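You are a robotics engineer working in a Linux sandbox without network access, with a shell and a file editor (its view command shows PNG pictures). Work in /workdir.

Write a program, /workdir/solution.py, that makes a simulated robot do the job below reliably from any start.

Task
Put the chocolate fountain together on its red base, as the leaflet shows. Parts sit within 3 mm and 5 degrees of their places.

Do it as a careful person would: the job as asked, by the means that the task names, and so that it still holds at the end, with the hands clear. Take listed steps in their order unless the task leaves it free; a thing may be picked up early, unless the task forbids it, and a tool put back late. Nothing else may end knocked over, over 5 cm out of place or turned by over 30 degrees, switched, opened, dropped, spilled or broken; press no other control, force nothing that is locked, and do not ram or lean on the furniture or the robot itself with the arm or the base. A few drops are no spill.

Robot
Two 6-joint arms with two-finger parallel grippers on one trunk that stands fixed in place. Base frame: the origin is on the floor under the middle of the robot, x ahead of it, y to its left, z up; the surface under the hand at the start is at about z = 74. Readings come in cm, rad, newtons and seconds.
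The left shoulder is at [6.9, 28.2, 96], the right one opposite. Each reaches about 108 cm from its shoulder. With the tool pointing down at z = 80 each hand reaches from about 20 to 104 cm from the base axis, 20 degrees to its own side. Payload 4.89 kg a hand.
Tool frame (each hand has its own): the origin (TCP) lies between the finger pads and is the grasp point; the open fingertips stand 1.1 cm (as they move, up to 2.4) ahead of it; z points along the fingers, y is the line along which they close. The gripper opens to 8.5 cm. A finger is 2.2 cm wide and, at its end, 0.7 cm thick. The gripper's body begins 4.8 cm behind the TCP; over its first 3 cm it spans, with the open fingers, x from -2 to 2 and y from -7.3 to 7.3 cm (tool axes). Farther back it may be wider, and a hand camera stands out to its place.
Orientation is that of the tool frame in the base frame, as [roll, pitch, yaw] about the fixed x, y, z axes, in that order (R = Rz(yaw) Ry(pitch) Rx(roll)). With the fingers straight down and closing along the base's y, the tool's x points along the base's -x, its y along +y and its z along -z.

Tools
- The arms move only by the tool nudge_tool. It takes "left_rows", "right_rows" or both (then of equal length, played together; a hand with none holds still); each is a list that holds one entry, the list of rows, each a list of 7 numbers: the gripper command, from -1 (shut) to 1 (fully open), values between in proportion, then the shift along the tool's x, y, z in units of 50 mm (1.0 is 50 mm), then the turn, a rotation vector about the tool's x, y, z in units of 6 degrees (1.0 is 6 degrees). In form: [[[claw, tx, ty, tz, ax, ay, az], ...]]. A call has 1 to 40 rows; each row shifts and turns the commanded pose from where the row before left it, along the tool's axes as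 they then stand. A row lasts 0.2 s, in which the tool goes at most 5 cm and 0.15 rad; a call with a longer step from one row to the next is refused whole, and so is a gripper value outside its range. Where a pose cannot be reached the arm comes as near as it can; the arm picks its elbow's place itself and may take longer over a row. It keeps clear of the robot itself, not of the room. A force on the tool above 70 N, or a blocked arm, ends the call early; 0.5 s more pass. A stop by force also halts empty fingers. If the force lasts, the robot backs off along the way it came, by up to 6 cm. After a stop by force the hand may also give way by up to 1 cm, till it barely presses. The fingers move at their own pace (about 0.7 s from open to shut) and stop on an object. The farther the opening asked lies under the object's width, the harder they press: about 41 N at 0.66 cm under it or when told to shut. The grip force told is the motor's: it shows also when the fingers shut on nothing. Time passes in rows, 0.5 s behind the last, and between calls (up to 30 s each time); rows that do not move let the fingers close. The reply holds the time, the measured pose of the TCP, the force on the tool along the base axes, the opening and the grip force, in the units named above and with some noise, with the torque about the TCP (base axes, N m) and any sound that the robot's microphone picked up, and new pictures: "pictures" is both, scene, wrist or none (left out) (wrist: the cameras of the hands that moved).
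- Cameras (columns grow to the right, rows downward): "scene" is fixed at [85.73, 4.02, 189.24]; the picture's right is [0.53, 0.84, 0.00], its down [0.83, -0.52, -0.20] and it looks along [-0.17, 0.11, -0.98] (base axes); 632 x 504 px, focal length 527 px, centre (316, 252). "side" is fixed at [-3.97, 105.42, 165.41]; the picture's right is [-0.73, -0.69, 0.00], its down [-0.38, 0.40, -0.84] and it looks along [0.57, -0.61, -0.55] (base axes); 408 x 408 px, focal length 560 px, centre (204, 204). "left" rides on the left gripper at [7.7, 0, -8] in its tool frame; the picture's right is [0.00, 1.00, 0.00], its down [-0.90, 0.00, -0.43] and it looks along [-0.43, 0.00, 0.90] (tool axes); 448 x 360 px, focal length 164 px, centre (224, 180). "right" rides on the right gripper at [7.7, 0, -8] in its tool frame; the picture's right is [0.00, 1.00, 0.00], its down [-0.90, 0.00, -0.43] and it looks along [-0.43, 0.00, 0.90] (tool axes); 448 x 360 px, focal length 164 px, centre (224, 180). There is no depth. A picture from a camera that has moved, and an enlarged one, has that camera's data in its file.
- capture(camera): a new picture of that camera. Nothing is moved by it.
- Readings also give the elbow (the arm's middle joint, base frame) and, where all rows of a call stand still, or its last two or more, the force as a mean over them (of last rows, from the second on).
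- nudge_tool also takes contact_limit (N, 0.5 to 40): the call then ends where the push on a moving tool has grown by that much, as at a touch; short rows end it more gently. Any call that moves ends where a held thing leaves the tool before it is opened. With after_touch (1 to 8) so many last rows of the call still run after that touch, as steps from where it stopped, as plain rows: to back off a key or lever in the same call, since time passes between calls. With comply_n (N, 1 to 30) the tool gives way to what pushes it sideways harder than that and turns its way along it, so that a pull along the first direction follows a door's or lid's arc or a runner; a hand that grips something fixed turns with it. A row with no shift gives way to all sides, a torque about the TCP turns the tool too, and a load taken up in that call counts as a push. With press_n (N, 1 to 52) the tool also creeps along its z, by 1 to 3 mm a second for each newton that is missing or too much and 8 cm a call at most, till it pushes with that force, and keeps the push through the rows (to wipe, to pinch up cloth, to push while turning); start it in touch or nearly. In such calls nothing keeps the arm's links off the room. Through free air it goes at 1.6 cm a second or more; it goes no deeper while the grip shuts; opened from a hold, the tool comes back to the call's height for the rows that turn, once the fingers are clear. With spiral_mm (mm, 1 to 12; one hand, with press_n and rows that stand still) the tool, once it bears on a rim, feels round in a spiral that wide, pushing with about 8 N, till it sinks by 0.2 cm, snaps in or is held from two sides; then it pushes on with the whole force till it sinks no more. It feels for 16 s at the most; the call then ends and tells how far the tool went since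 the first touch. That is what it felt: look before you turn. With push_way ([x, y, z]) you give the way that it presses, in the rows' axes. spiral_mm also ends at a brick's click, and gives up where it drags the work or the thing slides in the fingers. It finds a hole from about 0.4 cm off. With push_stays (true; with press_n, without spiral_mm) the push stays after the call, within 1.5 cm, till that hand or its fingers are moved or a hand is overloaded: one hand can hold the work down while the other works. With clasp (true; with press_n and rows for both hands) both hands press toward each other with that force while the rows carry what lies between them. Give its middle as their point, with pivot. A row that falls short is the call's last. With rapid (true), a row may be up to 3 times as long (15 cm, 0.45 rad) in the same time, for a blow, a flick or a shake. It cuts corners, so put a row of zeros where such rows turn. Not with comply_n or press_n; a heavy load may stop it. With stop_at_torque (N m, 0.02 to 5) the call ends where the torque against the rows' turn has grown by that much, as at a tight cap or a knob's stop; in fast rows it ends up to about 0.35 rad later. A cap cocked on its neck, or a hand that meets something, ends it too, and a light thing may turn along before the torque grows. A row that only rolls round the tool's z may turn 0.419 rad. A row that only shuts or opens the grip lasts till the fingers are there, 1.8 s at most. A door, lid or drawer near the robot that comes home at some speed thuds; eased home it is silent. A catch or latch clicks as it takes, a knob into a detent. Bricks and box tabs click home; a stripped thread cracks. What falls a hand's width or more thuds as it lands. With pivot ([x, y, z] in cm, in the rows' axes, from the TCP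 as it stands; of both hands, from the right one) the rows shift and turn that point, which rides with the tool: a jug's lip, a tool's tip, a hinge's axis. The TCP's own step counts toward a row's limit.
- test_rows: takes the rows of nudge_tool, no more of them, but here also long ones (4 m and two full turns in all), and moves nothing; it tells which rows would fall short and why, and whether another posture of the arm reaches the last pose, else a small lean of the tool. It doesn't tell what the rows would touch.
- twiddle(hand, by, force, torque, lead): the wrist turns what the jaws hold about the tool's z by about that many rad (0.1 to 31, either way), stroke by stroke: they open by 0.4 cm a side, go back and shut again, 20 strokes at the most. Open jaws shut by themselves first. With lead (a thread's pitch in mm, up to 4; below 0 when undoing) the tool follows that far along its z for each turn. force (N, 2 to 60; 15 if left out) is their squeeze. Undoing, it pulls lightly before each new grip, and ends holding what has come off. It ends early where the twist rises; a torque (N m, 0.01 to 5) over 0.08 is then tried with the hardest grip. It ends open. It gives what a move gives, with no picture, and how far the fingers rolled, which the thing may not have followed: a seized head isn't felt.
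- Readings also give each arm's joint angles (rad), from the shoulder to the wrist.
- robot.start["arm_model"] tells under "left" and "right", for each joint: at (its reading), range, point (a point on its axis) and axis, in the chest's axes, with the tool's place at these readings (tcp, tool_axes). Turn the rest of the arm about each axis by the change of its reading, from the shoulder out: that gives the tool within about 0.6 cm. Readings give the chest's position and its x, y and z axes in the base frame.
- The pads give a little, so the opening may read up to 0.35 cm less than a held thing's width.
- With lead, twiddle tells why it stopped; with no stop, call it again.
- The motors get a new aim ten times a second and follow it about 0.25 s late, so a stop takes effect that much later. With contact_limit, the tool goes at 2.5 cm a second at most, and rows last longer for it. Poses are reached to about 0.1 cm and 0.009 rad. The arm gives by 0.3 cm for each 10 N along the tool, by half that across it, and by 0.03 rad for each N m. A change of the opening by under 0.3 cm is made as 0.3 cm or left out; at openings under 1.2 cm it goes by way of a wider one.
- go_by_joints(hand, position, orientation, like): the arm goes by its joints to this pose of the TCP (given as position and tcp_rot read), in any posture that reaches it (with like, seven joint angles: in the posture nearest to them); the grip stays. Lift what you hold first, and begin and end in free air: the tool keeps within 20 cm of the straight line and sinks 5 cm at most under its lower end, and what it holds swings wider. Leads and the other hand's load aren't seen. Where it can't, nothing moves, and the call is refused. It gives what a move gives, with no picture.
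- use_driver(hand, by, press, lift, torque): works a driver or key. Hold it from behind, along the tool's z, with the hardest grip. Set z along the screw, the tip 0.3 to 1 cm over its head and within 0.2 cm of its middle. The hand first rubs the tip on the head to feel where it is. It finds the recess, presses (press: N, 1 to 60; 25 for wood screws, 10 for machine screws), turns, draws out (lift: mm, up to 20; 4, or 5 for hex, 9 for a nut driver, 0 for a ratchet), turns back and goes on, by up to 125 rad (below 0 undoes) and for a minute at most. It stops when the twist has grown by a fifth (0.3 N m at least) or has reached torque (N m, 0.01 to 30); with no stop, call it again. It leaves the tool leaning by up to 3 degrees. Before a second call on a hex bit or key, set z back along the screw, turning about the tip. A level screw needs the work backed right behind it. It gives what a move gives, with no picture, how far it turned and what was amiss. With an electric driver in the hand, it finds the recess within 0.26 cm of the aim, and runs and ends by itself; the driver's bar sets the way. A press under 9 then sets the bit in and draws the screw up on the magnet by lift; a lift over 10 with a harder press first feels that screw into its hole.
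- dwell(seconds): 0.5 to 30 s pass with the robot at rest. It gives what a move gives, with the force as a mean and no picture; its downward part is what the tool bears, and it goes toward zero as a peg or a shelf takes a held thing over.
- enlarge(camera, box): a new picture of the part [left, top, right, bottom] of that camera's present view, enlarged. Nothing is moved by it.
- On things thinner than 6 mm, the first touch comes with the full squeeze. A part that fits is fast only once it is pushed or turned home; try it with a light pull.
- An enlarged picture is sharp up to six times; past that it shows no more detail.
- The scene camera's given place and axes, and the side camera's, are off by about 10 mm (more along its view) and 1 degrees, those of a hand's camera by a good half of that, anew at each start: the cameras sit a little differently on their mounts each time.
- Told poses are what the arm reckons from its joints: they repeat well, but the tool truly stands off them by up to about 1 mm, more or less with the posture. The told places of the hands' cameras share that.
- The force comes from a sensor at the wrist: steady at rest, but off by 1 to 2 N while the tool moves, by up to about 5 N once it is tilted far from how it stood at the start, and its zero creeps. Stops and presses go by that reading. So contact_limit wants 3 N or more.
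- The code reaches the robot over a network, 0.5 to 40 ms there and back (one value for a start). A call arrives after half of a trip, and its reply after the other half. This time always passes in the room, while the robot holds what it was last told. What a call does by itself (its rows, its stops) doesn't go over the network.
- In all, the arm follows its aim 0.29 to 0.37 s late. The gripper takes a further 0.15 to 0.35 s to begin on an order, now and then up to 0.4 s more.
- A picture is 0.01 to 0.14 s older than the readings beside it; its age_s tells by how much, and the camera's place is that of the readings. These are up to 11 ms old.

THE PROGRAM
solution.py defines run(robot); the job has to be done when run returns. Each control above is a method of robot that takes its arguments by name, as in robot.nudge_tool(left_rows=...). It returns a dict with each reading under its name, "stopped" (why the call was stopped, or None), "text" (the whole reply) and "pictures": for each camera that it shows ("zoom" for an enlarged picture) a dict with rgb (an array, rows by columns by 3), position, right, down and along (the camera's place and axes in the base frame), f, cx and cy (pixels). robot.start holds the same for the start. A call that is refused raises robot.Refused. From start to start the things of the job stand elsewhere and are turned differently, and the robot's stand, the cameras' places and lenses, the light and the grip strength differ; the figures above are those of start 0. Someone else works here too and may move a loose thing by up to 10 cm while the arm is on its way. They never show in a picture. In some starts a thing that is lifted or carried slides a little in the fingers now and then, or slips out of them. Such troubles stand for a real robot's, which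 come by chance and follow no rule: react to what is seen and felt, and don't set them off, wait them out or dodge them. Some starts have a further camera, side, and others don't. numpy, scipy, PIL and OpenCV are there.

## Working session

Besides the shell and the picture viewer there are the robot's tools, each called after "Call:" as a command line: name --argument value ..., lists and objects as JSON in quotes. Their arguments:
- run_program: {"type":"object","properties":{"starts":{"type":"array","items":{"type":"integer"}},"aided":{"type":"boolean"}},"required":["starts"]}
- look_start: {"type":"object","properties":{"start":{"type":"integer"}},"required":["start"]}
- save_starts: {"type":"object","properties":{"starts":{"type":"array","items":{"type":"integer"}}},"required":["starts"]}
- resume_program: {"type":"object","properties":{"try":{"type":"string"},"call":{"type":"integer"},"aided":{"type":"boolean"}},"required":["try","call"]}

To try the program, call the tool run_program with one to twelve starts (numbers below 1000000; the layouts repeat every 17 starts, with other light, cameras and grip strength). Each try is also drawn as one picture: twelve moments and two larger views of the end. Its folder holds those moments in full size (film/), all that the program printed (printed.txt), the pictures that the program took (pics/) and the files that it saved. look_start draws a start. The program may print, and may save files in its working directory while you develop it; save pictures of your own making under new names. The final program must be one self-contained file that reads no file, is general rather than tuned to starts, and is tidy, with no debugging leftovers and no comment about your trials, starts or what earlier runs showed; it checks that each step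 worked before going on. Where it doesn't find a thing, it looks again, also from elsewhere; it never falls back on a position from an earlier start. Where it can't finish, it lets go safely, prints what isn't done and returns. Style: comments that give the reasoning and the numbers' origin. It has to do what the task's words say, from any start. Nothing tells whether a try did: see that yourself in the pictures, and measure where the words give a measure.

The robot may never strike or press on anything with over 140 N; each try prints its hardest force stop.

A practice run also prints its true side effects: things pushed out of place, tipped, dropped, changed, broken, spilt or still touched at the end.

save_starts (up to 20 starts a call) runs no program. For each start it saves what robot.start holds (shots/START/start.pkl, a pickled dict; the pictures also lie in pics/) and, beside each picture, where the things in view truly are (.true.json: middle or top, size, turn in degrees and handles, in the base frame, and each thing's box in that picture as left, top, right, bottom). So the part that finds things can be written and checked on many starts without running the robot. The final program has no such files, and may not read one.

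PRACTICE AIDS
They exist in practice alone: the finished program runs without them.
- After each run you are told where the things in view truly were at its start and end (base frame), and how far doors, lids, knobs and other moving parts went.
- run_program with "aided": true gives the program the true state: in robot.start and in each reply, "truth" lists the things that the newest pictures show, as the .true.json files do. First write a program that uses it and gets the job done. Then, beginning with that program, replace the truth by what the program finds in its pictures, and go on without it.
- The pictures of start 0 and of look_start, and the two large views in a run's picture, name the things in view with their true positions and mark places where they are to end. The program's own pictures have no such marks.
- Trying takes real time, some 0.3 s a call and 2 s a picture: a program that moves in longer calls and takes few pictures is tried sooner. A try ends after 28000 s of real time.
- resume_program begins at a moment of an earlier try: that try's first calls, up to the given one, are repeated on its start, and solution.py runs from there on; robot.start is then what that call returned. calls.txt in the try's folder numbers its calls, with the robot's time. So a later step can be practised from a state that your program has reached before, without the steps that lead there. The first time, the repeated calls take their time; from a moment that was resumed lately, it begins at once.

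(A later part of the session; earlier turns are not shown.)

```bash
cd /workdir && cat src/00_head.py src/10_shapes.py src/20_picture.py src/25_search.py
```

```text
"""Put the chocolate fountain together: basin, auger, column, three tiers, crown.

Every part is a turned body, so one kind of model serves all of them: its outline, fitted to the
edges in enlarged pictures.  The fixed camera finds the parts, a hand's camera measures each one
before it is gripped, again in the fingers, and once more on its seat.  Lengths are in cm.
"""
import copy
from collections import Counter, namedtuple
from functools import partial
from itertools import product

import cv2
import numpy as np
from scipy.optimize import least_squares
from scipy.spatial.transform import Rotation

UP = np.array([0.0, 0.0, 1.0])
TABLE = 74.0            # given with the task
BOARD = TABLE + 1.0     # the blue board is 1 cm thick
BOARD_HALF = np.array([15.0, 42.0])                 # half its depth and length
TABLE_FROM, TABLE_TO = (-42.0, -60.0), (38.0, 60.0)  # the table's corners, from the board's middle


def unit(v):
    return v / (np.linalg.norm(v, axis=-1, keepdims=True) + 1e-12)


def dot(a, b):
    return (a * b).sum(-1)


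def turn(vector):
    return Rotation.from_rotvec(vector).as_matrix()


def turn_vector(matrix):
    return Rotation.from_matrix(matrix).as_rotvec()


def angle(a, b):
    return float(np.arctan2(np.linalg.norm(np.cross(a, b)), a @ b))


def swing(a, b):
    """The smallest rotation that takes direction a to direction b."""
    axis = np.cross(a, b)
    if np.linalg.norm(axis) < 1e-9:
        axis = np.cross(a, [0.3, 0.5, 0.8])
    return turn(unit(axis) * angle(a, b))


def heading(azimuth):
    return np.stack([np.cos(azimuth), np.sin(azimuth), np.zeros_like(azimuth)], -1)


class Pose:
    """A position p with axes R (as columns), or a stack of them."""

    def __init__(self, p, R=None):
        self.p = np.array(p, float)
        self.R = np.eye(3) if R is None else np.array(R, float)

    def __matmul__(self, other):
        return Pose(self.p + (self.R @ other.p[..., None])[..., 0], self.R @ other.R)

    def __getitem__(self, index):
        return Pose(self.p[index], self.R[index])

    @property
    def z(self):
        return self.R[..., 2]

    def inverse(self):
        return Pose(-self.R.T @ self.p, self.R.T)

    def out(self, points):
        return np.asarray(points) @ self.R.T + self.p

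    def into(self, points):
        return (np.asarray(points) - self.p) @ self.R

    def shifted(self, by):
        return Pose(self.p + by, self.R)

    def turned(self, rotation, about):
        return Pose(about + rotation @ (self.p - about), rotation @ self.R)

    def toward(self, other, share):
        return Pose(self.p + share * (other.p - self.p),
                    turn(share * turn_vector(other.R @ self.R.T)) @ self.R)

    def gap(self, other):
        """How far (cm) and by what angle the other pose is off."""
        return np.linalg.norm(other.p - self.p), np.linalg.norm(turn_vector(other.R @ self.R.T))


# ---------------------------------------------------------------------------------------------
# The things
# ---------------------------------------------------------------------------------------------

class Turned:
    """A turned body.  outline: its cut as (radius, height), counter-clockwise."""

    has_spin = False

    def __init__(self, outline):
        self.outline = np.array(outline, float)
        self.rough = self       # the shape that a search goes by
        self.views = {}         # edges already worked out for the search
        self.ends = np.roll(self.outline, -1, 0)
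        along = unit(self.ends - self.outline)
        self.normals = np.c_[along[:, 1], -along[:, 0]]
        self.radius, self.height = self.outline.max(0)
        self.middle = np.array([0.0, 0.0, self.height / 2])
        self._distance = None

    def hull(self, count=12):
        """Points on the outside, enough to frame the body or to find its lowest point."""
        corners = cv2.convexHull(self.rough.outline.astype(np.float32))[:, 0]
        around = heading(np.arange(count) * 2 * np.pi / count)
        return np.vstack([r * around + z * UP for r, z in corners])

    def level(self, lean):
        """How high its middle is when it touches a flat top with its axis at this lean."""
        r, z = (self.rough.outline - [0, self.height / 2]).T
        return (np.multiply.outer(np.sin(lean), r) - np.multiply.outer(np.cos(lean), z)).max(-1)

    def balls(self):
        """Balls that roughly fill the body's hull, as in hand_balls."""
        size = min(self.radius, self.height / 2)
        ring, rise = self.radius - size, self.height - 2 * size
        around = heading(np.linspace(0, 2 * np.pi, int(2 * np.pi * ring / size) + 1, endpoint=False))
        centres = [share * ring * way + (size + z) * UP for share in (0.0, 0.5, 1.0) for way in around
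                   for z in np.linspace(0, rise, int(rise / size) + 1)]
        return np.array([(*centre, size, 0.4 * size) for centre in np.unique(centres, axis=0)])

    def edges(self, eye, step):
        """Points, about step apart, and their tangents, on the edges seen from eye."""
        far, side = np.hypot(eye[0], eye[1]), np.arctan2(eye[1], eye[0])
        points, tangents, outward = [], [], []
        for i, ((r, z), (r1, z1), n) in enumerate(zip(self.outline, self.ends, self.normals)):
            before = self.normals[i - 1]
            if r > 0.05:
                # A corner of the cut shows as a circle if it is sharp (over 21 degrees) or
                # where only one of its two faces looks at the camera.
                count = max(12, int(2 * np.pi * r / step))
                radial = heading(side + (np.arange(count) + 0.5) * 2 * np.pi / count)
                view = np.c_[radial @ eye - r, np.full(count, eye[2] - z)]
                faces = (view @ n > 0).astype(int) + (view @ before > 0)
                radial = radial[(faces == 1) | ((faces == 2) & (n @ before < 0.93))]
                mean = unit(n + before)
                points.append(r * radial + z * UP)
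                tangents.append(np.cross(UP, radial))
                outward.append(mean[0] * radial + mean[1] * UP)
            if n[0] > 0.3 and far > 1e-6:
                # An outer wall shows two lines where the sight grazes it.
                cosine = (r - n[1] * (eye[2] - z) / n[0]) / far
                count = int(np.hypot(r1 - r, z1 - z) / step + 0.5)
                if abs(cosine) < 1 and count:
                    share = (np.arange(count)[:, None] + 0.5) / count
                    for sign in (-1, 1):
                        radial = heading(side + sign * np.arccos(cosine))
                        run = (r1 - r) * radial + (z1 - z) * UP
                        points.append(r * radial + z * UP + share * run)
                        tangents.append(np.tile(unit(run), (count, 1)))
                        outward.append(np.tile(n[0] * radial + n[1] * UP, (count, 1)))
        points, tangents = np.vstack(points), np.vstack(tangents)
        seen = ~self.hides(points + 0.03 * np.vstack(outward), eye)
        return points[seen], tangents[seen]

    def hides(self, points, eye):
        """Which of the points lie behind this body, seen from eye?"""
        ray = eye - points
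        z, dz = points[:, 2:], ray[:, 2:]
        nr, nz = self.normals.T
        nr = np.where(np.abs(nr) < 1e-3, 1e-3, nr)      # a flat face as a very blunt cone
        # Each face is a cone nr * r = e - nz * z, which the ray meets at a quadratic's roots.
        g, dg = nr * self.outline[:, 0] + nz * (self.outline[:, 1] - z), -nz * dz
        a = nr ** 2 * (ray[:, :2] ** 2).sum(1)[:, None] - dg ** 2
        b = nr ** 2 * (ray[:, :2] * points[:, :2]).sum(1)[:, None] - g * dg
        c = nr ** 2 * (points[:, :2] ** 2).sum(1)[:, None] - g ** 2
        root = b * b - a * c
        run = self.ends - self.outline
        hidden = np.zeros(len(points), bool)
        for sign in (-1, 1):
            t = (-b + sign * np.sqrt(np.maximum(root, 0))) / np.where(a == 0, 1e-12, a)
            r = np.hypot(points[:, :1] + t * ray[:, :1], points[:, 1:2] + t * ray[:, 1:2])
            dr, dh = r - self.outline[:, 0], z + t * dz - self.outline[:, 1]
            share = (dr * run[:, 0] + dh * run[:, 1]) / (run ** 2).sum(1)
            hidden |= ((root > 0) & (t > 0) & (t < 1) & (share >= 0) & (share <= 1)
                       & (np.abs(dr * nr + dh * nz) < 0.01)).any(1)
        return hidden

    def distance(self, points):
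        """Distance of points from the body, below zero inside; from a 0.5 mm map of the cut."""
        cell, rim = 0.05, 15.0
        if self._distance is None:
            size = int((self.height + 2 * rim) / cell), int((self.radius + rim) / cell)
            solid = np.zeros(size, np.uint8)
            cv2.fillPoly(solid, [np.round((self.rough.outline + [0, rim]) / cell).astype(np.int32)], 1)
            self._distance = cell * (cv2.distanceTransform(1 - solid, cv2.DIST_L2, 5)
                                     - cv2.distanceTransform(solid, cv2.DIST_L2, 5))
        rows, columns = self._distance.shape
        row = np.clip((points[..., 2] + rim) / cell + 0.5, 0, rows - 1).astype(int)
        column = np.minimum(np.hypot(points[..., 0], points[..., 1]) / cell + 0.5, columns - 1)
        return self._distance[row, column.astype(int)]


class Auger(Turned):
    """Hub, shaft and cap, with a right-handed flight of 8 turns, 1.35 apart and 0.22 thick."""

    has_spin = True

    def __init__(self, on_stand=False):
        self.foot = 0.6 * on_stand
        start = [(0, 0), (2.2, 0), (2.2, 0.5)] if on_stand else [(0, 2.3), (0.5, 2.3), (0.5, 0)]

        def outline(middle):
            return np.vstack([start, np.add([(0.92, 0), (0.92, 2.2), *middle, (0.7, 13.3), (0.7, 15.1),
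                                             (0.61, 15.35), (0.4, 15.6), (0, 15.6)], [0, self.foot])])

        super().__init__(outline([(0.7, 2.4), (0.42, 2.4), (0.42, 13.3)]))
        self.rough = Turned(outline([(1.03, 2.7), (1.03, 13.0)]))
        self.radius = self.rough.radius

    def edges(self, eye, step):
        points, tangents = super().edges(eye, step)
        bare = np.abs(points[:, 2] - self.foot - 7.9) > 5.65        # the flight hides the rest
        around = np.arange(1.0, 16 * np.pi - 1.0, step)
        radial = heading(around)
        rim = 1.05 * radial + (self.foot + 2.7 + 1.35 * around[:, None] / (2 * np.pi)) * UP
        run = unit(1.05 * np.cross(UP, radial) + 1.35 / (2 * np.pi) * UP)
        rim[:, 2] -= 0.22 * (eye[2] > rim[:, 2])        # of its two rims the farther one stands out
        near = radial @ unit(eye * [1, 1, 0]) > -0.1
        return np.vstack([points[bare], rim[near]]), np.vstack([tangents[bare], run[near]])

    def hides(self, points, eye):
        return self.rough.hides(points, eye)


class Leaflet:
    """A card that leans back, toward x, on a flat foot; y runs along its lower edge."""

    half_width, half_depth, height, lean = 21.0, 9.65, 26.5, np.radians(30)

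    def distance(self, points):
        x, y, z = np.moveaxis(points, -1, 0)
        before = z * np.sin(self.lean) - (x + self.half_depth) * np.cos(self.lean)
        return np.maximum.reduce([before, x - self.half_depth, np.abs(y) - self.half_width,
                                  z - self.height])

    def hides(self, points, eye):
        way = points[:, None] + np.arange(0, 45, 1.5)[:, None] * unit(eye - points)[:, None]
        return (self.distance(way) < 0.5).any(1)

    def hull(self):
        face = self.face(np.array([[-1], [1]]), np.array([0, 1]))
        return np.vstack([face, face[::2] * [-1, 1, 1]])

    def face(self, across, up):
        """Points of the printed face: across from -1 to 1, up from 0 to 1."""
        across, up = (np.ravel(share) for share in np.broadcast_arrays(across, up))
        return np.c_[up * self.height * np.tan(self.lean) - self.half_depth,
                     across * self.half_width, up * self.height]


def tier(bore, neck, dome):
    """A dome (its outside, from the rim inward) 0.3 thick, under a neck 1.6 high."""
    foot = dome[-1][1] + 0.35
    under = [(r - 0.15, z - 0.25) for r, z in dome[:0:-1]] + [(dome[0][0] - 0.25, 0)]
    return Turned([(bore, foot - 0.28)] + under + dome
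                  + [(neck, foot), (neck, foot + 1.6), (bore, foot + 1.6)])


OVERTURNED = 1.9        # a part that leans more than this is as a rule righted before it is seated


class Thing:
    """What is known of one thing.

    walls: the (radius, from, to) of the walls that fingers can hold, the best first.
    rests: the leans of its axis at which it can lie on a flat top; they follow from its hull.
    righting: leans at which to let it go if it is overturned, so that it tips the right way.
    """

    def __init__(self, name, shape, walls=(), rests=(0.0,), righting=()):
        self.name, self.shape, self.walls = name, shape, walls
        self.rests, self.righting = rests, righting
        self.pose = None        # None: not found
        self.seated = self.fell = False

    @property
    def middle(self):
        return self.pose.out(self.shape.middle)

    @property
    def overturned(self):
        return angle(self.pose.z, UP) > OVERTURNED


# The outlines were measured, to about 0.3 mm, by fitting circles to pictures from several sides.
def make_things():
    base = Turned([(0, 0), (7.52, 0), (7.58, 1.5), (7.38, 3.5), (6.96, 5.3), (6.6, 6.17),
                   (6.02, 6.85), (1.18, 6.85), (1.18, 8.58), (0.98, 8.8), (0.39, 8.8),
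                   (0.39, 10.8), (0.24, 11.0), (0, 11.0)])
    basin = Turned([(1.23, 0), (6.55, 0), (9.44, 2.48), (9.3, 2.68), (8.93, 2.55), (6.45, 0.3),
                    (1.6, 0.3), (1.6, 3.1), (1.23, 3.1)])
    column = Turned([(1.7, 0), (2.47, 0), (2.46, 6.2), (2.15, 6.2), (2.12, 10.4), (1.85, 10.4),
                     (1.82, 14.3), (1.54, 14.3), (1.5, 17.6), (1.16, 17.6), (1.16, 3.6), (1.7, 3.0)])
    crown = Turned([(1.6, 0), (1.95, 0), (1.95, 1.35), (2.7, 2.5), (2.7, 3.5), (2.39, 3.5),
                    (2.39, 2.5), (1.65, 1.5), (1.17, 1.5), (1.17, 1.1), (1.6, 1.1)])
    large = tier(2.19, 2.6, [(6.8, 0), (6.1, 1.17), (5.55, 1.68), (4.0, 2.55)])
    medium = tier(1.89, 2.3, [(5.4, 0), (4.92, 0.93), (4.42, 1.51), (3.3, 2.15)])
    small = tier(1.59, 2.0, [(4.1, 0), (3.75, 0.83), (3.4, 1.33), (2.8, 1.75)])
    stand = Turned([(0, 0), (2.2, 0), (2.2, 0.5), (0.4, 0.6), (0.4, 2.6), (0, 2.6)])
    things = [
        Thing("base", base), Thing("stand", stand), Thing("leaflet", Leaflet()),
        Thing("basin", basin, [(1.6, 0.9, 3.1)]),
        Thing("auger", Auger(), [(0.7, 13.4, 15.6), (1.05, 9.5, 12.5), (1.05, 6.0, 9.0)], (0.0, 1.57)),
        Thing("column", column, [(1.51, 14.3, 17.6), (1.81, 10.4, 14.3), (2.11, 6.2, 10.4),
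                                 (2.45, 2.0, 6.2)], (0.0, 1.64, np.pi), (1.64,)),
        Thing("large tier", large, [(2.6, 2.9, 4.5)], (0.0, 2.38, np.pi), (0.6, 0.8, 1.0)),
        Thing("medium tier", medium, [(2.3, 2.5, 4.1)], (0.0, 2.26, np.pi), (0.6, 0.8, 1.0)),
        Thing("small tier", small, [(2.0, 2.1, 3.7)], (0.0, 2.12, np.pi), (0.6, 0.8, 1.0)),
< truncated lines 325-465 >
... Turned):
                u, v = (self.project(self.edges(shape, pose, known, 1.5)[0]) + 0.5).astype(int).T
                lines[v, u] = 1
        self.tensor[cv2.dilate(lines, cv2.getStructuringElement(cv2.MORPH_ELLIPSE, (7, 7))) > 0] = 0
        self._fields = {}

    def share(self, shape, pose, others):
        """How much of the shape's edges is in view, of what would be if nothing hid or cut them."""
        whole = copy.copy(self)
        whole.covers, whole.centre, whole.size = [], self.centre + 5000, self.size + 10000
        return len(self.edges(shape, pose, others, 2.0)[0]) / max(len(whole.edges(shape, pose, (), 2.0)[0]), 1)

    def nearest_edges(self, pixels, normals, reach):
        """For each pixel, the way along its normal to the likeliest edge, and a weight."""
        steps = np.arange(-reach - 1, reach + 1.01, 0.5)
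        where = (pixels[:, None] + steps[:, None] * normals[:, None]).astype(np.float32)
        beside = (1.2 * normals[:, None, ::-1] * [1, -1]).astype(np.float32)
        xx, xy, yy = np.moveaxis(sum(cv2.remap(self.tensor, where + k * beside, None,
                                               cv2.INTER_LINEAR) for k in (-1, 0, 1)) / 3, 2, 0)
        nx, ny = normals[:, :1], normals[:, 1:]
        across = np.maximum(xx * nx * nx + 2 * xy * nx * ny + yy * ny * ny, 0)
        # An edge counts if it stands out from the grain and runs the way the model's does.
        worth = (across / (xx + yy + 1e-6)) ** 4 * across / (across + 8)
        level = np.sqrt(across)
        before, here, after = level[:, :-4], level[:, 2:-2], level[:, 4:]
        peak = (here >= level[:, 1:-3]) & (here > level[:, 3:-1]) & (2 * here > before + after)
        merit = peak * worth[:, 2:-2] * here ** 0.25 * np.exp(-(steps[2:-2] / reach) ** 2)
        best = np.arange(len(pixels)), merit.argmax(1)
        bend = np.maximum(2 * here[best] - before[best] - after[best], 1e-6)
        way = steps[2:-2][best[1]] + np.clip(0.5 * (after[best] - before[best]) / bend, -0.5, 0.5)
        return way, peak[best] * worth[:, 2:-2][best]

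    def support(self, shape, pose, others=()):
        """Share of the shape's visible edges that the picture bears out; less if few of them show."""
        pixels, normals = self.trace(*self.edges(shape, pose, others))
        if len(pixels) == 0:
            return 0.0
        way, worth = self.nearest_edges(pixels, normals, 2)
        return ((worth > 0.3) & (np.abs(way) < 1.25)).sum() / max(len(pixels), 60)

    def agreement(self, shape, pose):
        """Like support, but it tells a near miss from a wide one."""
        pixels, normals = self.trace(*self.edges(shape, pose))
        u, v = (pixels + 0.5).astype(int).T
        return (self.field(2)[v, u] * (normals[:, 0] - 1j * normals[:, 1]) ** 2).real.sum()


def fit(picture, shape, pose, expected, spread, others, reaches):
    """Move the pose till the shape's edges meet the picture's.

    spread: how far it may be from expected: sideways and in height (cm), and in lean (rad).
    others: the (shape, pose) of further things that may hide it.
    Gauss-Newton, with the edges sought anew in each round, as far as reaches (pixels) tell.
    """
    spread = np.array([spread[0], spread[0], spread[1]] + [spread[2]] * 3)
    eye = picture.pose
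    points, tangents = picture.edges(shape, pose, others)
    own_points, own_tangents = pose.into(points), tangents @ pose.R
    for reach in reaches if len(points) > 5 else ():
        points = pose.out(own_points)
        pixels, normals = picture.trace(points, own_tangents @ pose.R.T)
        way, worth = picture.nearest_edges(pixels, normals, reach)
        local, middle = eye.into(points), pose.out(shape.middle)
        pull = np.c_[normals, -dot(normals, local[:, :2]) / local[:, 2]] * picture.f / local[:, 2:]
        pull = pull @ eye.R.T                   # pixels for each cm that a point moves
        rows = np.c_[pull, np.cross(points - middle, pull)]
        tie = np.diag(1 / spread)
        if shape.has_spin:
            tie[3:, 3:] = tie[3:, 3:] @ (np.eye(3) - 0.999 * np.outer(pose.z, pose.z))
        off = np.r_[expected.out(shape.middle) - middle, turn_vector(swing(pose.z, expected.z))] / spread
        step = np.zeros(6)
        for width in (reach, reach / 2, reach / 3, reach / 3):
            # Wrong matches fade out.  Neighbouring points err alike, hence the low weight.
            weight = 0.3 * worth / (1 + ((way - rows @ step) / width) ** 2) ** 2
            step = np.linalg.solve(tie.T @ tie + rows.T @ (weight[:, None] * rows),
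                                   tie.T @ off + rows.T @ (weight * way))
        pose = pose.turned(turn(step[3:]), middle).shifted(step[:3])
    return pose
def view_of(shape, elevation, far, count=72):
    """Edge points and tangents as seen from so many 5-degree steps off the axis, x to the eye."""
    far = 2 ** (round(2 * np.log2(far)) / 2)
    if (elevation, far) not in shape.views:
        off = np.radians(5 * elevation + 2.5)
        points, tangents = shape.edges(shape.middle + far * np.array([np.sin(off), 0, np.cos(off)]), 0.3)
        some = np.linspace(0, len(points) - 1, count).astype(int)
        shape.views[elevation, far] = (np.float32(points[some] - shape.middle),
                                       np.float32(tangents[some]))
    return shape.views[elevation, far]


def alignment(picture, points, tangents, poses, blur):
    """For each of many poses: how well the picture's edges run along these (at most 1)."""
    field, eye, scores = picture.field(blur), picture.pose, []
    points, tangents = np.float32(points), np.float32(tangents)
    for first in range(0, len(poses.p), 1000):
        some = poses[first:first + 1000]
        frames = np.float32(some.R.transpose(0, 2, 1) @ eye.R)
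        local, run = points @ frames + np.float32(eye.into(some.p))[:, None], tangents @ frames
        depth = np.maximum(local[..., 2], 1.0)
        x, y = local[..., 0] / depth, local[..., 1] / depth
        way = ((run[..., 0] - x * run[..., 2]) + 1j * (y * run[..., 2] - run[..., 1])) ** 2
        u = np.clip(x * picture.f + (picture.centre[0] + 0.5), 0, picture.size[0] - 1)
        v = np.clip(y * picture.f + (picture.centre[1] + 0.5), 0, picture.size[1] - 1)
        scores.append(-((field[v.astype(int), u.astype(int)] * way).real / (np.abs(way) + 1e-9)).mean(1))
    return np.concatenate(scores)


def match(picture, shape, middles, axes, blur):
    """The alignment of a shape in plain view, with any of these middles and axes."""
    to_eye = picture.pose.p - middles
    elevations = np.arccos(np.clip(dot(unit(to_eye), axes), -0.9999, 0.9999)) // np.radians(5)
    beside = unit(np.cross(axes, to_eye))
    poses = Pose(middles, np.stack([np.cross(beside, axes), beside, axes], -1))
    far = np.median(np.linalg.norm(to_eye, axis=1))
    scores = np.zeros(len(middles))
    for elevation in np.unique(elevations):
        chosen = elevations == elevation
        scores[chosen] = alignment(picture, *view_of(shape.rough, elevation, far), poses[chosen], blur)
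    return scores


def climb(rate, middles, axes, spread, scale, rounds=5, tries=24):
    """Improve each pose, as rate scores it, by ever smaller random steps, at first as large as spread."""
    random = np.random.default_rng(0)
    every = np.arange(len(middles))
    for size in 0.65 ** np.arange(rounds):
        steps = size * random.normal(size=(len(middles), tries, 6))
        steps[:, 0] = 0
        new_middles = middles[:, None] + steps[..., :3] * [spread[0], spread[0], spread[1]]
        new_axes = unit(axes[:, None] + steps[..., 3:] * spread[2])
        scores = rate(new_middles.reshape(-1, 3), new_axes.reshape(-1, 3),
                      min(0.5 * size * spread[0] * scale, 5)).reshape(-1, tries)
        best = every, scores.argmax(1)
        middles, axes = new_middles[best], new_axes[best]
    return middles, axes, scores[best]


def best_apart(middles, scores, count, apart):
    """Indices of the highest scores whose places lie apart."""
    order, chosen = np.argsort(-scores)[:4000], []
    while len(order) and len(chosen) < count:
        chosen.append(order[0])
        order = order[np.linalg.norm(middles[order] - middles[order[0]], axis=1) > apart]
    return chosen


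def posed(shape, middle, axis, like=None):
    """The pose with this middle and axis, spun about the axis as little as may be from like."""
    like = np.eye(3) if like is None else like.R
    axes = swing(like[:, 2], axis) @ like
    return Pose(middle - axes @ shape.middle, axes)


def sweep(picture, shape, lean, spots):
    """The likeliest (score, pose) of a shape with this lean and its middle at one of the spots."""
    ways, scale = np.zeros(1), picture.scale(spots[0])
    if 0.1 < lean < 3.0:
        ways = np.radians(np.arange(0, 360, 5 if shape.height > 8 else 30))     # it lies
        spots = spots[::len(spots) // 600 + 1]
    axes = np.repeat(np.sin(lean) * heading(ways) + np.cos(lean) * UP, len(spots), 0)
    middles = np.tile(spots, (len(ways), 1))
    scores = match(picture, shape, middles, axes, min(0.2 * scale, 5))
    best = best_apart(middles + 4 * axes, scores, 24 if len(ways) == 1 else 60, 0.7)
    # A short part may lean by 20 degrees on the board's edge.
    middles, axes, scores = climb(partial(match, picture, shape), middles[best], axes[best],
                                  (0.3, 0.4, 0.15 if shape.height < 8 else 0.04), scale)
    return [(scores[i], posed(shape, middles[i], axes[i])) for i in best_apart(middles, scores, 2, 2.5)]


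def scatter(picture, shape, spots):
    """The likeliest (score, pose) of a shape that leans any way, up to 3 cm over one of the spots."""
    random, scale = np.random.default_rng(0), picture.scale(spots[0])
    count = len(spots) * (400 if shape.height > 8 else 200)
    axes = unit(random.normal(size=(count, 3)))
    middles = spots[random.integers(len(spots), size=count)] + random.uniform(-0.25, 0.25, (count, 3))
    middles[:, 2] += shape.level(np.arccos(axes[:, 2])) + random.uniform(-0.5, 3.0, count)
    scores = match(picture, shape, middles, axes, min(0.25 * scale, 5))
    best = best_apart(middles + 4 * axes, scores, 200, 1.0)
    middles, axes, scores = climb(partial(match, picture, shape), middles[best], axes[best],
                                  (0.4, 0.8, 0.6 / np.hypot(shape.radius, shape.height / 2)), scale, 7)
    return [(scores[i], posed(shape, middles[i], axes[i])) for i in best_apart(middles + 2 * axes, scores, 6, 1.5)]


def pin_down(picture, shape, expected, spread, others=()):
    """Find a shape near where it is expected.  Returns its pose and the picture's support of it."""
    def rate(middles, axes, blur):
        return alignment(picture, points[some] - middle, tangents[some],
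                         Pose(middles, turn(np.cross(expected.z, axes))), blur)

    def refined(pose, reaches):
        if shape.has_spin:
            spun = [pose @ Pose([0, 0, 0], turn(spin * UP)) for spin in np.arange(16) * np.pi / 8]
            pose = max(spun, key=lambda p: picture.agreement(shape, p))
        pose = fit(picture, shape, pose, expected, spread, others, reaches)
        return picture.support(shape, pose, others), pose

    middle = expected.out(shape.middle)
    scale = picture.scale(middle)
    points, tangents = picture.edges(shape.rough, expected, others)
    if len(points) < 10:
        return expected, 0.0
    some = np.linspace(0, len(points) - 1, 100).astype(int)
    steps = np.random.default_rng(0).normal(size=(int(np.clip(5000 * spread[0], 1000, 6000)), 6))
    middles = middle + steps[:, :3] * [spread[0], spread[0], 0.6 * spread[1]]
    axes = unit(expected.z + steps[:, 3:] * 0.6 * spread[2])
    reach = np.clip(0.2 * spread[0], 0.06, 0.25)
    best = best_apart(middles, rate(middles, axes, min(0.6 * reach * scale, 6)), 24, reach)
    middles, axes, scores = climb(rate, middles[best], axes[best],
                                  (reach, 0.4 * spread[1], 0.4 * spread[2]), scale, 7)
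    starts = [posed(shape, middles[i], axes[i], expected) for i in best_apart(middles, scores, 3, 0.12)]
    results = [refined(pose, reaches) for pose in starts + [expected]
               for reaches in ((6, 4, 3, 2, 2), (2, 2, 2))]
    # Close edges can be taken for their neighbours, which shows as a wrong distance.
    _, pose = max(results, key=lambda result: result[0])
    sight = pose.out(shape.middle) - picture.pose.p
    results += [refined(pose.shifted(share * sight), (3, 2, 2, 2)) for share in (-0.016, -0.008, 0, 0.008, 0.016)]
    support, pose = max(results, key=lambda result: result[0])
    return pose, support


def warmth(picture):
    """How red against blue each pixel is: about 0.55 on the wood, -0.45 on the board."""
    rgb = cv2.GaussianBlur(picture.rgb, (0, 0), 1.0).astype(np.float32) + 8
    return np.log(rgb[..., 0] / rgb[..., 2]), rgb[..., 0]


def find_board(picture):
    """The pose, y along it, of the largest blue patch if that has the board's size, or None."""
    _, labels, stats, _ = cv2.connectedComponentsWithStats(np.uint8(warmth(picture)[0] < -0.12))
    for label in 1 + np.argsort(-stats[1:, cv2.CC_STAT_AREA])[:4]:
        rays = picture.ray(np.argwhere(labels == label)[:, ::-1])
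        points = picture.pose.p + rays * (BOARD - picture.pose.p[2]) / rays[:, 2:]
        middle, size, way = cv2.minAreaRect(np.float32(points[:, :2]))
        if np.abs(np.sort(size) / 2 - BOARD_HALF).max() < 5:
            way = (way + 90 * (size[0] > size[1]) + 90) % 180 - 90
            return Pose([*middle, TABLE], turn(np.radians(way) * UP))
    return None


def find_leaflet(picture, shape, paper, board):
    """The pose at which paper (a mask) fills the leaflet's face and goes no farther."""
    paper = cv2.morphologyEx(np.uint8(paper), cv2.MORPH_CLOSE, np.ones((9, 9), np.uint8))  # the print
    paper = cv2.GaussianBlur(2 * np.float32(paper) - 1, (0, 0), 1.5)
    paper[[0, -1]] = paper[:, [0, -1]] = 0
    line, ends = np.linspace(0, 1, 9), np.array([[-1.0], [1.0]])
    inside = np.vstack([shape.face(1.9 * line - 0.95, np.array([[0.03], [0.35], [0.65], [0.97]])),
                        shape.face(0.96 * ends, line)])
    beyond = np.vstack([shape.face(2 * line - 1, np.array([[-0.04], [1.04]])),
                        shape.face(1.05 * ends, line)])
    points, weights = np.vstack([inside, beyond]), np.r_[np.ones(len(inside)), -np.ones(len(beyond))]
    random = np.random.default_rng(0)
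    guesses = random.uniform([10, -50, -0.6], [38, 50, 0.6], (12000, 3))     # behind the board
    for size in 0.6 ** np.arange(6):
        poses = board @ Pose(guesses * [1, 1, 0], turn(guesses * UP))
        scores = picture.sample(paper, poses.p[:, None] + points @ poses.R.transpose(0, 2, 1)) @ weights
        best = np.argsort(-scores)[:20]
        guesses = np.repeat(guesses[best], 100, 0) + size * random.normal(size=(2000, 3)) * [2, 2, 0.08]
    return poses[best[0]]
```

```bash
cd /workdir && sed -n 225,246p src/10_shapes.py; sed -n 1,125p src/20_picture.py
```

```text
                                 (2.45, 2.0, 6.2)], (0.0, 1.64, np.pi), (1.64,)),
        Thing("large tier", large, [(2.6, 2.9, 4.5)], (0.0, 2.38, np.pi), (0.6, 0.8, 1.0)),
        Thing("medium tier", medium, [(2.3, 2.5, 4.1)], (0.0, 2.26, np.pi), (0.6, 0.8, 1.0)),
        Thing("small tier", small, [(2.0, 2.1, 3.7)], (0.0, 2.12, np.pi), (0.6, 0.8, 1.0)),
        Thing("crown", crown, [(2.7, 1.5, 3.5)], (0.0, 1.28, np.pi), (1.28, 1.55, 1.8)),
    ]
    return {thing.name: thing for thing in things}


# The leaflet's order.  For each part: what guides it, how high it sits on that, how far above
# its seat it is free of all, how far above its seat the play narrows to about 1 mm, and at
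# what height in the part its close bore begins.
Seat = namedtuple("Seat", "guide height free tight mouth")
SEATS = {
    "basin": Seat("base", 7.0, 4.0, 1.7, 0.0),
    "auger": Seat("basin", 1.8, 2.2, 2.1, 0.0),
    "column": Seat("basin", 0.4, 17.0, 2.8, 0.0),
    "large tier": Seat("column", 3.55, 14.1, 4.2, 2.62),
    "medium tier": Seat("column", 8.15, 9.5, 3.9, 2.22),
    "small tier": Seat("column", 12.45, 5.2, 3.3, 1.82),
    "crown": Seat("column", 16.5, 1.1, 1.1, 0.0),
}
# ---------------------------------------------------------------------------------------------
# Pictures, and fitting the things to them
# ---------------------------------------------------------------------------------------------

class Camera:
    """mount: where the camera truly sits, in the frame that the robot tells for it."""

    def __init__(self, robot, name, hand=None):
        self.robot, self.name, self.hand = robot, name, hand
        self.mount = Pose([0, 0, 0])
        self.first = Picture(robot.start["pictures"][name], self)
        self.on_tool = hand and hand.pose.inverse() @ self.first.told

    def view(self, tool=None, covers=()):
        """A picture with the camera's lens and place alone, to work out what it would show."""
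        view = copy.copy(self.first)
        view.covers = list(covers)
        if self.hand:
            view.told = (tool or self.hand.pose) @ self.on_tool
        return view

    def picture(self, covers, points=None, room=0.0):
        """A new picture, enlarged on these points and some room round them; None if out of view."""
        if points is None:
            return Picture(self.robot.capture(camera=self.name)["pictures"][self.name], self, covers)
        view = self.view()
        pixels = view.project(np.vstack([points + room * way for way in (*np.eye(3), *-np.eye(3))]))
        low, high = np.clip([pixels.min(0), pixels.max(0)], 0, view.size)
        if (high - low).min() < 4:
            return None
        # The box gets the picture's own shape; past six times no more detail shows.
        half = view.size / 2 * np.clip(((high - low) / view.size).max(), 1 / 6, 1)
        middle = np.clip((low + high) / 2, half, view.size - half)
        box = [int(round(edge)) for edge in (*(middle - half), *(middle + half))]
        return Picture(self.robot.enlarge(camera=self.name, box=box)["pictures"]["zoom"], self, covers)


class Picture:
    def __init__(self, data, camera, covers=()):
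        """covers: the (shape, pose) of what may hide a thing in this picture."""
        self.camera, self.covers = camera, list(covers)
        self.rgb = np.asarray(data["rgb"])
        axes = np.c_[data["right"], data["down"], data["along"]]
        self.told = Pose(data["position"], turn(turn_vector(axes)))
        self.f = data["f"]
        self.centre = np.array([data["cx"], data["cy"]]) - 0.5     # pixel middles are whole
        self.size = np.array(self.rgb.shape[1::-1])
        self._tensor, self._fields = None, {}

    @property
    def pose(self):
        return self.told @ self.camera.mount

    def project(self, points):
        local = self.pose.into(points)
        return self.centre + self.f * local[..., :2] / np.maximum(local[..., 2:], 0.1)

    def ray(self, pixels):
        flat = (np.asarray(pixels, float) - self.centre) / self.f
        return np.concatenate([flat, np.ones_like(flat[..., :1])], -1) @ self.pose.R.T

    def sample(self, image, points):
        """The values that an image of this picture's size has where these points show."""
        u, v = np.moveaxis(np.clip(self.project(points) + 0.5, 0, self.size - 1).astype(int), -1, 0)
        return image[v, u]

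    def shows(self, pixels, rim=3):
        return ((pixels > rim) & (pixels < self.size - 1 - rim)).all(-1)

    def scale(self, point):
        """Pixels for each cm at that point."""
        return self.f / max(self.pose.into(point)[2], 3.0)

    @property
    def tensor(self):
        """The colour gradient's square (xx, xy, yy), in units of the picture's own grain."""
        if self._tensor is None:
            # The root lifts the edges in dark regions; the blur takes out the pixel grain.
            image = cv2.GaussianBlur(np.sqrt(self.rgb.astype(np.float32) + 8) * 16, (0, 0), 0.8)
            gx, gy = cv2.Sobel(image, -1, 1, 0) / 8, cv2.Sobel(image, -1, 0, 1) / 8
            tensor = np.dstack([(gx * gx).sum(2), (gx * gy).sum(2), (gy * gy).sum(2)])
            grain = np.percentile((tensor[..., 0] + tensor[..., 2])[::3, ::3], 40)
            self._tensor = tensor / np.float32(np.clip(grain, 0.7, 4.0))
        return self._tensor

    def field(self, blur):
        """Direction of the edges (doubled angle), 0 to 1 long; blur widens their reach."""
        blur = max(1, round(2 * blur)) / 2
        if blur not in self._fields:
            xx, xy, yy = cv2.split(cv2.GaussianBlur(self.tensor, (0, 0), blur))
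            field = (xx - yy + 2j * xy) / (xx + yy + 12)
            field[[0, -1]] = field[:, [0, -1]] = 0
            self._fields[blur] = field.astype(np.complex64)
        return self._fields[blur]

    def edges(self, shape, pose, others=(), spacing=5.0):
        """Points and tangents of those of the shape's edges that this picture can show."""
        eye, step = self.pose.p, 0.6 * spacing / self.scale(pose.out(shape.middle))
        points, tangents = shape.edges(pose.into(eye), step)
        points, tangents = pose.out(points), tangents @ pose.R.T
        # Thin them out to an even spacing in the picture, so that foreshortened edges count less.
        pixels = self.project(points)
        lengths = np.linalg.norm(self.project(points + step * tangents) - pixels, axis=1) / spacing
        keep = np.diff(np.floor(np.cumsum(np.minimum(lengths, 1))), prepend=0) > 0
        keep &= self.shows(pixels) & (points[:, 2] > TABLE - 0.5)
        points, tangents = points[keep], tangents[keep]
        for cover, place in [*self.covers, *others]:
            if cover is not shape and len(points):
                keep = ~cover.hides(place.into(points + 0.05 * unit(eye - points)), place.into(eye))
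                points, tangents = points[keep], tangents[keep]
        return points, tangents

    def trace(self, points, tangents):
        """The pixels of edge points, and the edges' normals there."""
        pixels = self.project(points)
        run = unit(self.project(points + 0.01 * tangents) - pixels)
        return pixels, np.c_[run[:, 1], -run[:, 0]]

    def rub_out(self, known):
        """Take the edges of these (shape, pose) out of the picture, so that a search passes them by."""
        lines = np.zeros(self.size[::-1], np.uint8)
        for shape, pose in known:
            if isinstance(shape, Turned):
                u, v = (self.project(self.edges(shape, pose, known, 1.5)[0]) + 0.5).astype(int).T
                lines[v, u] = 1
```

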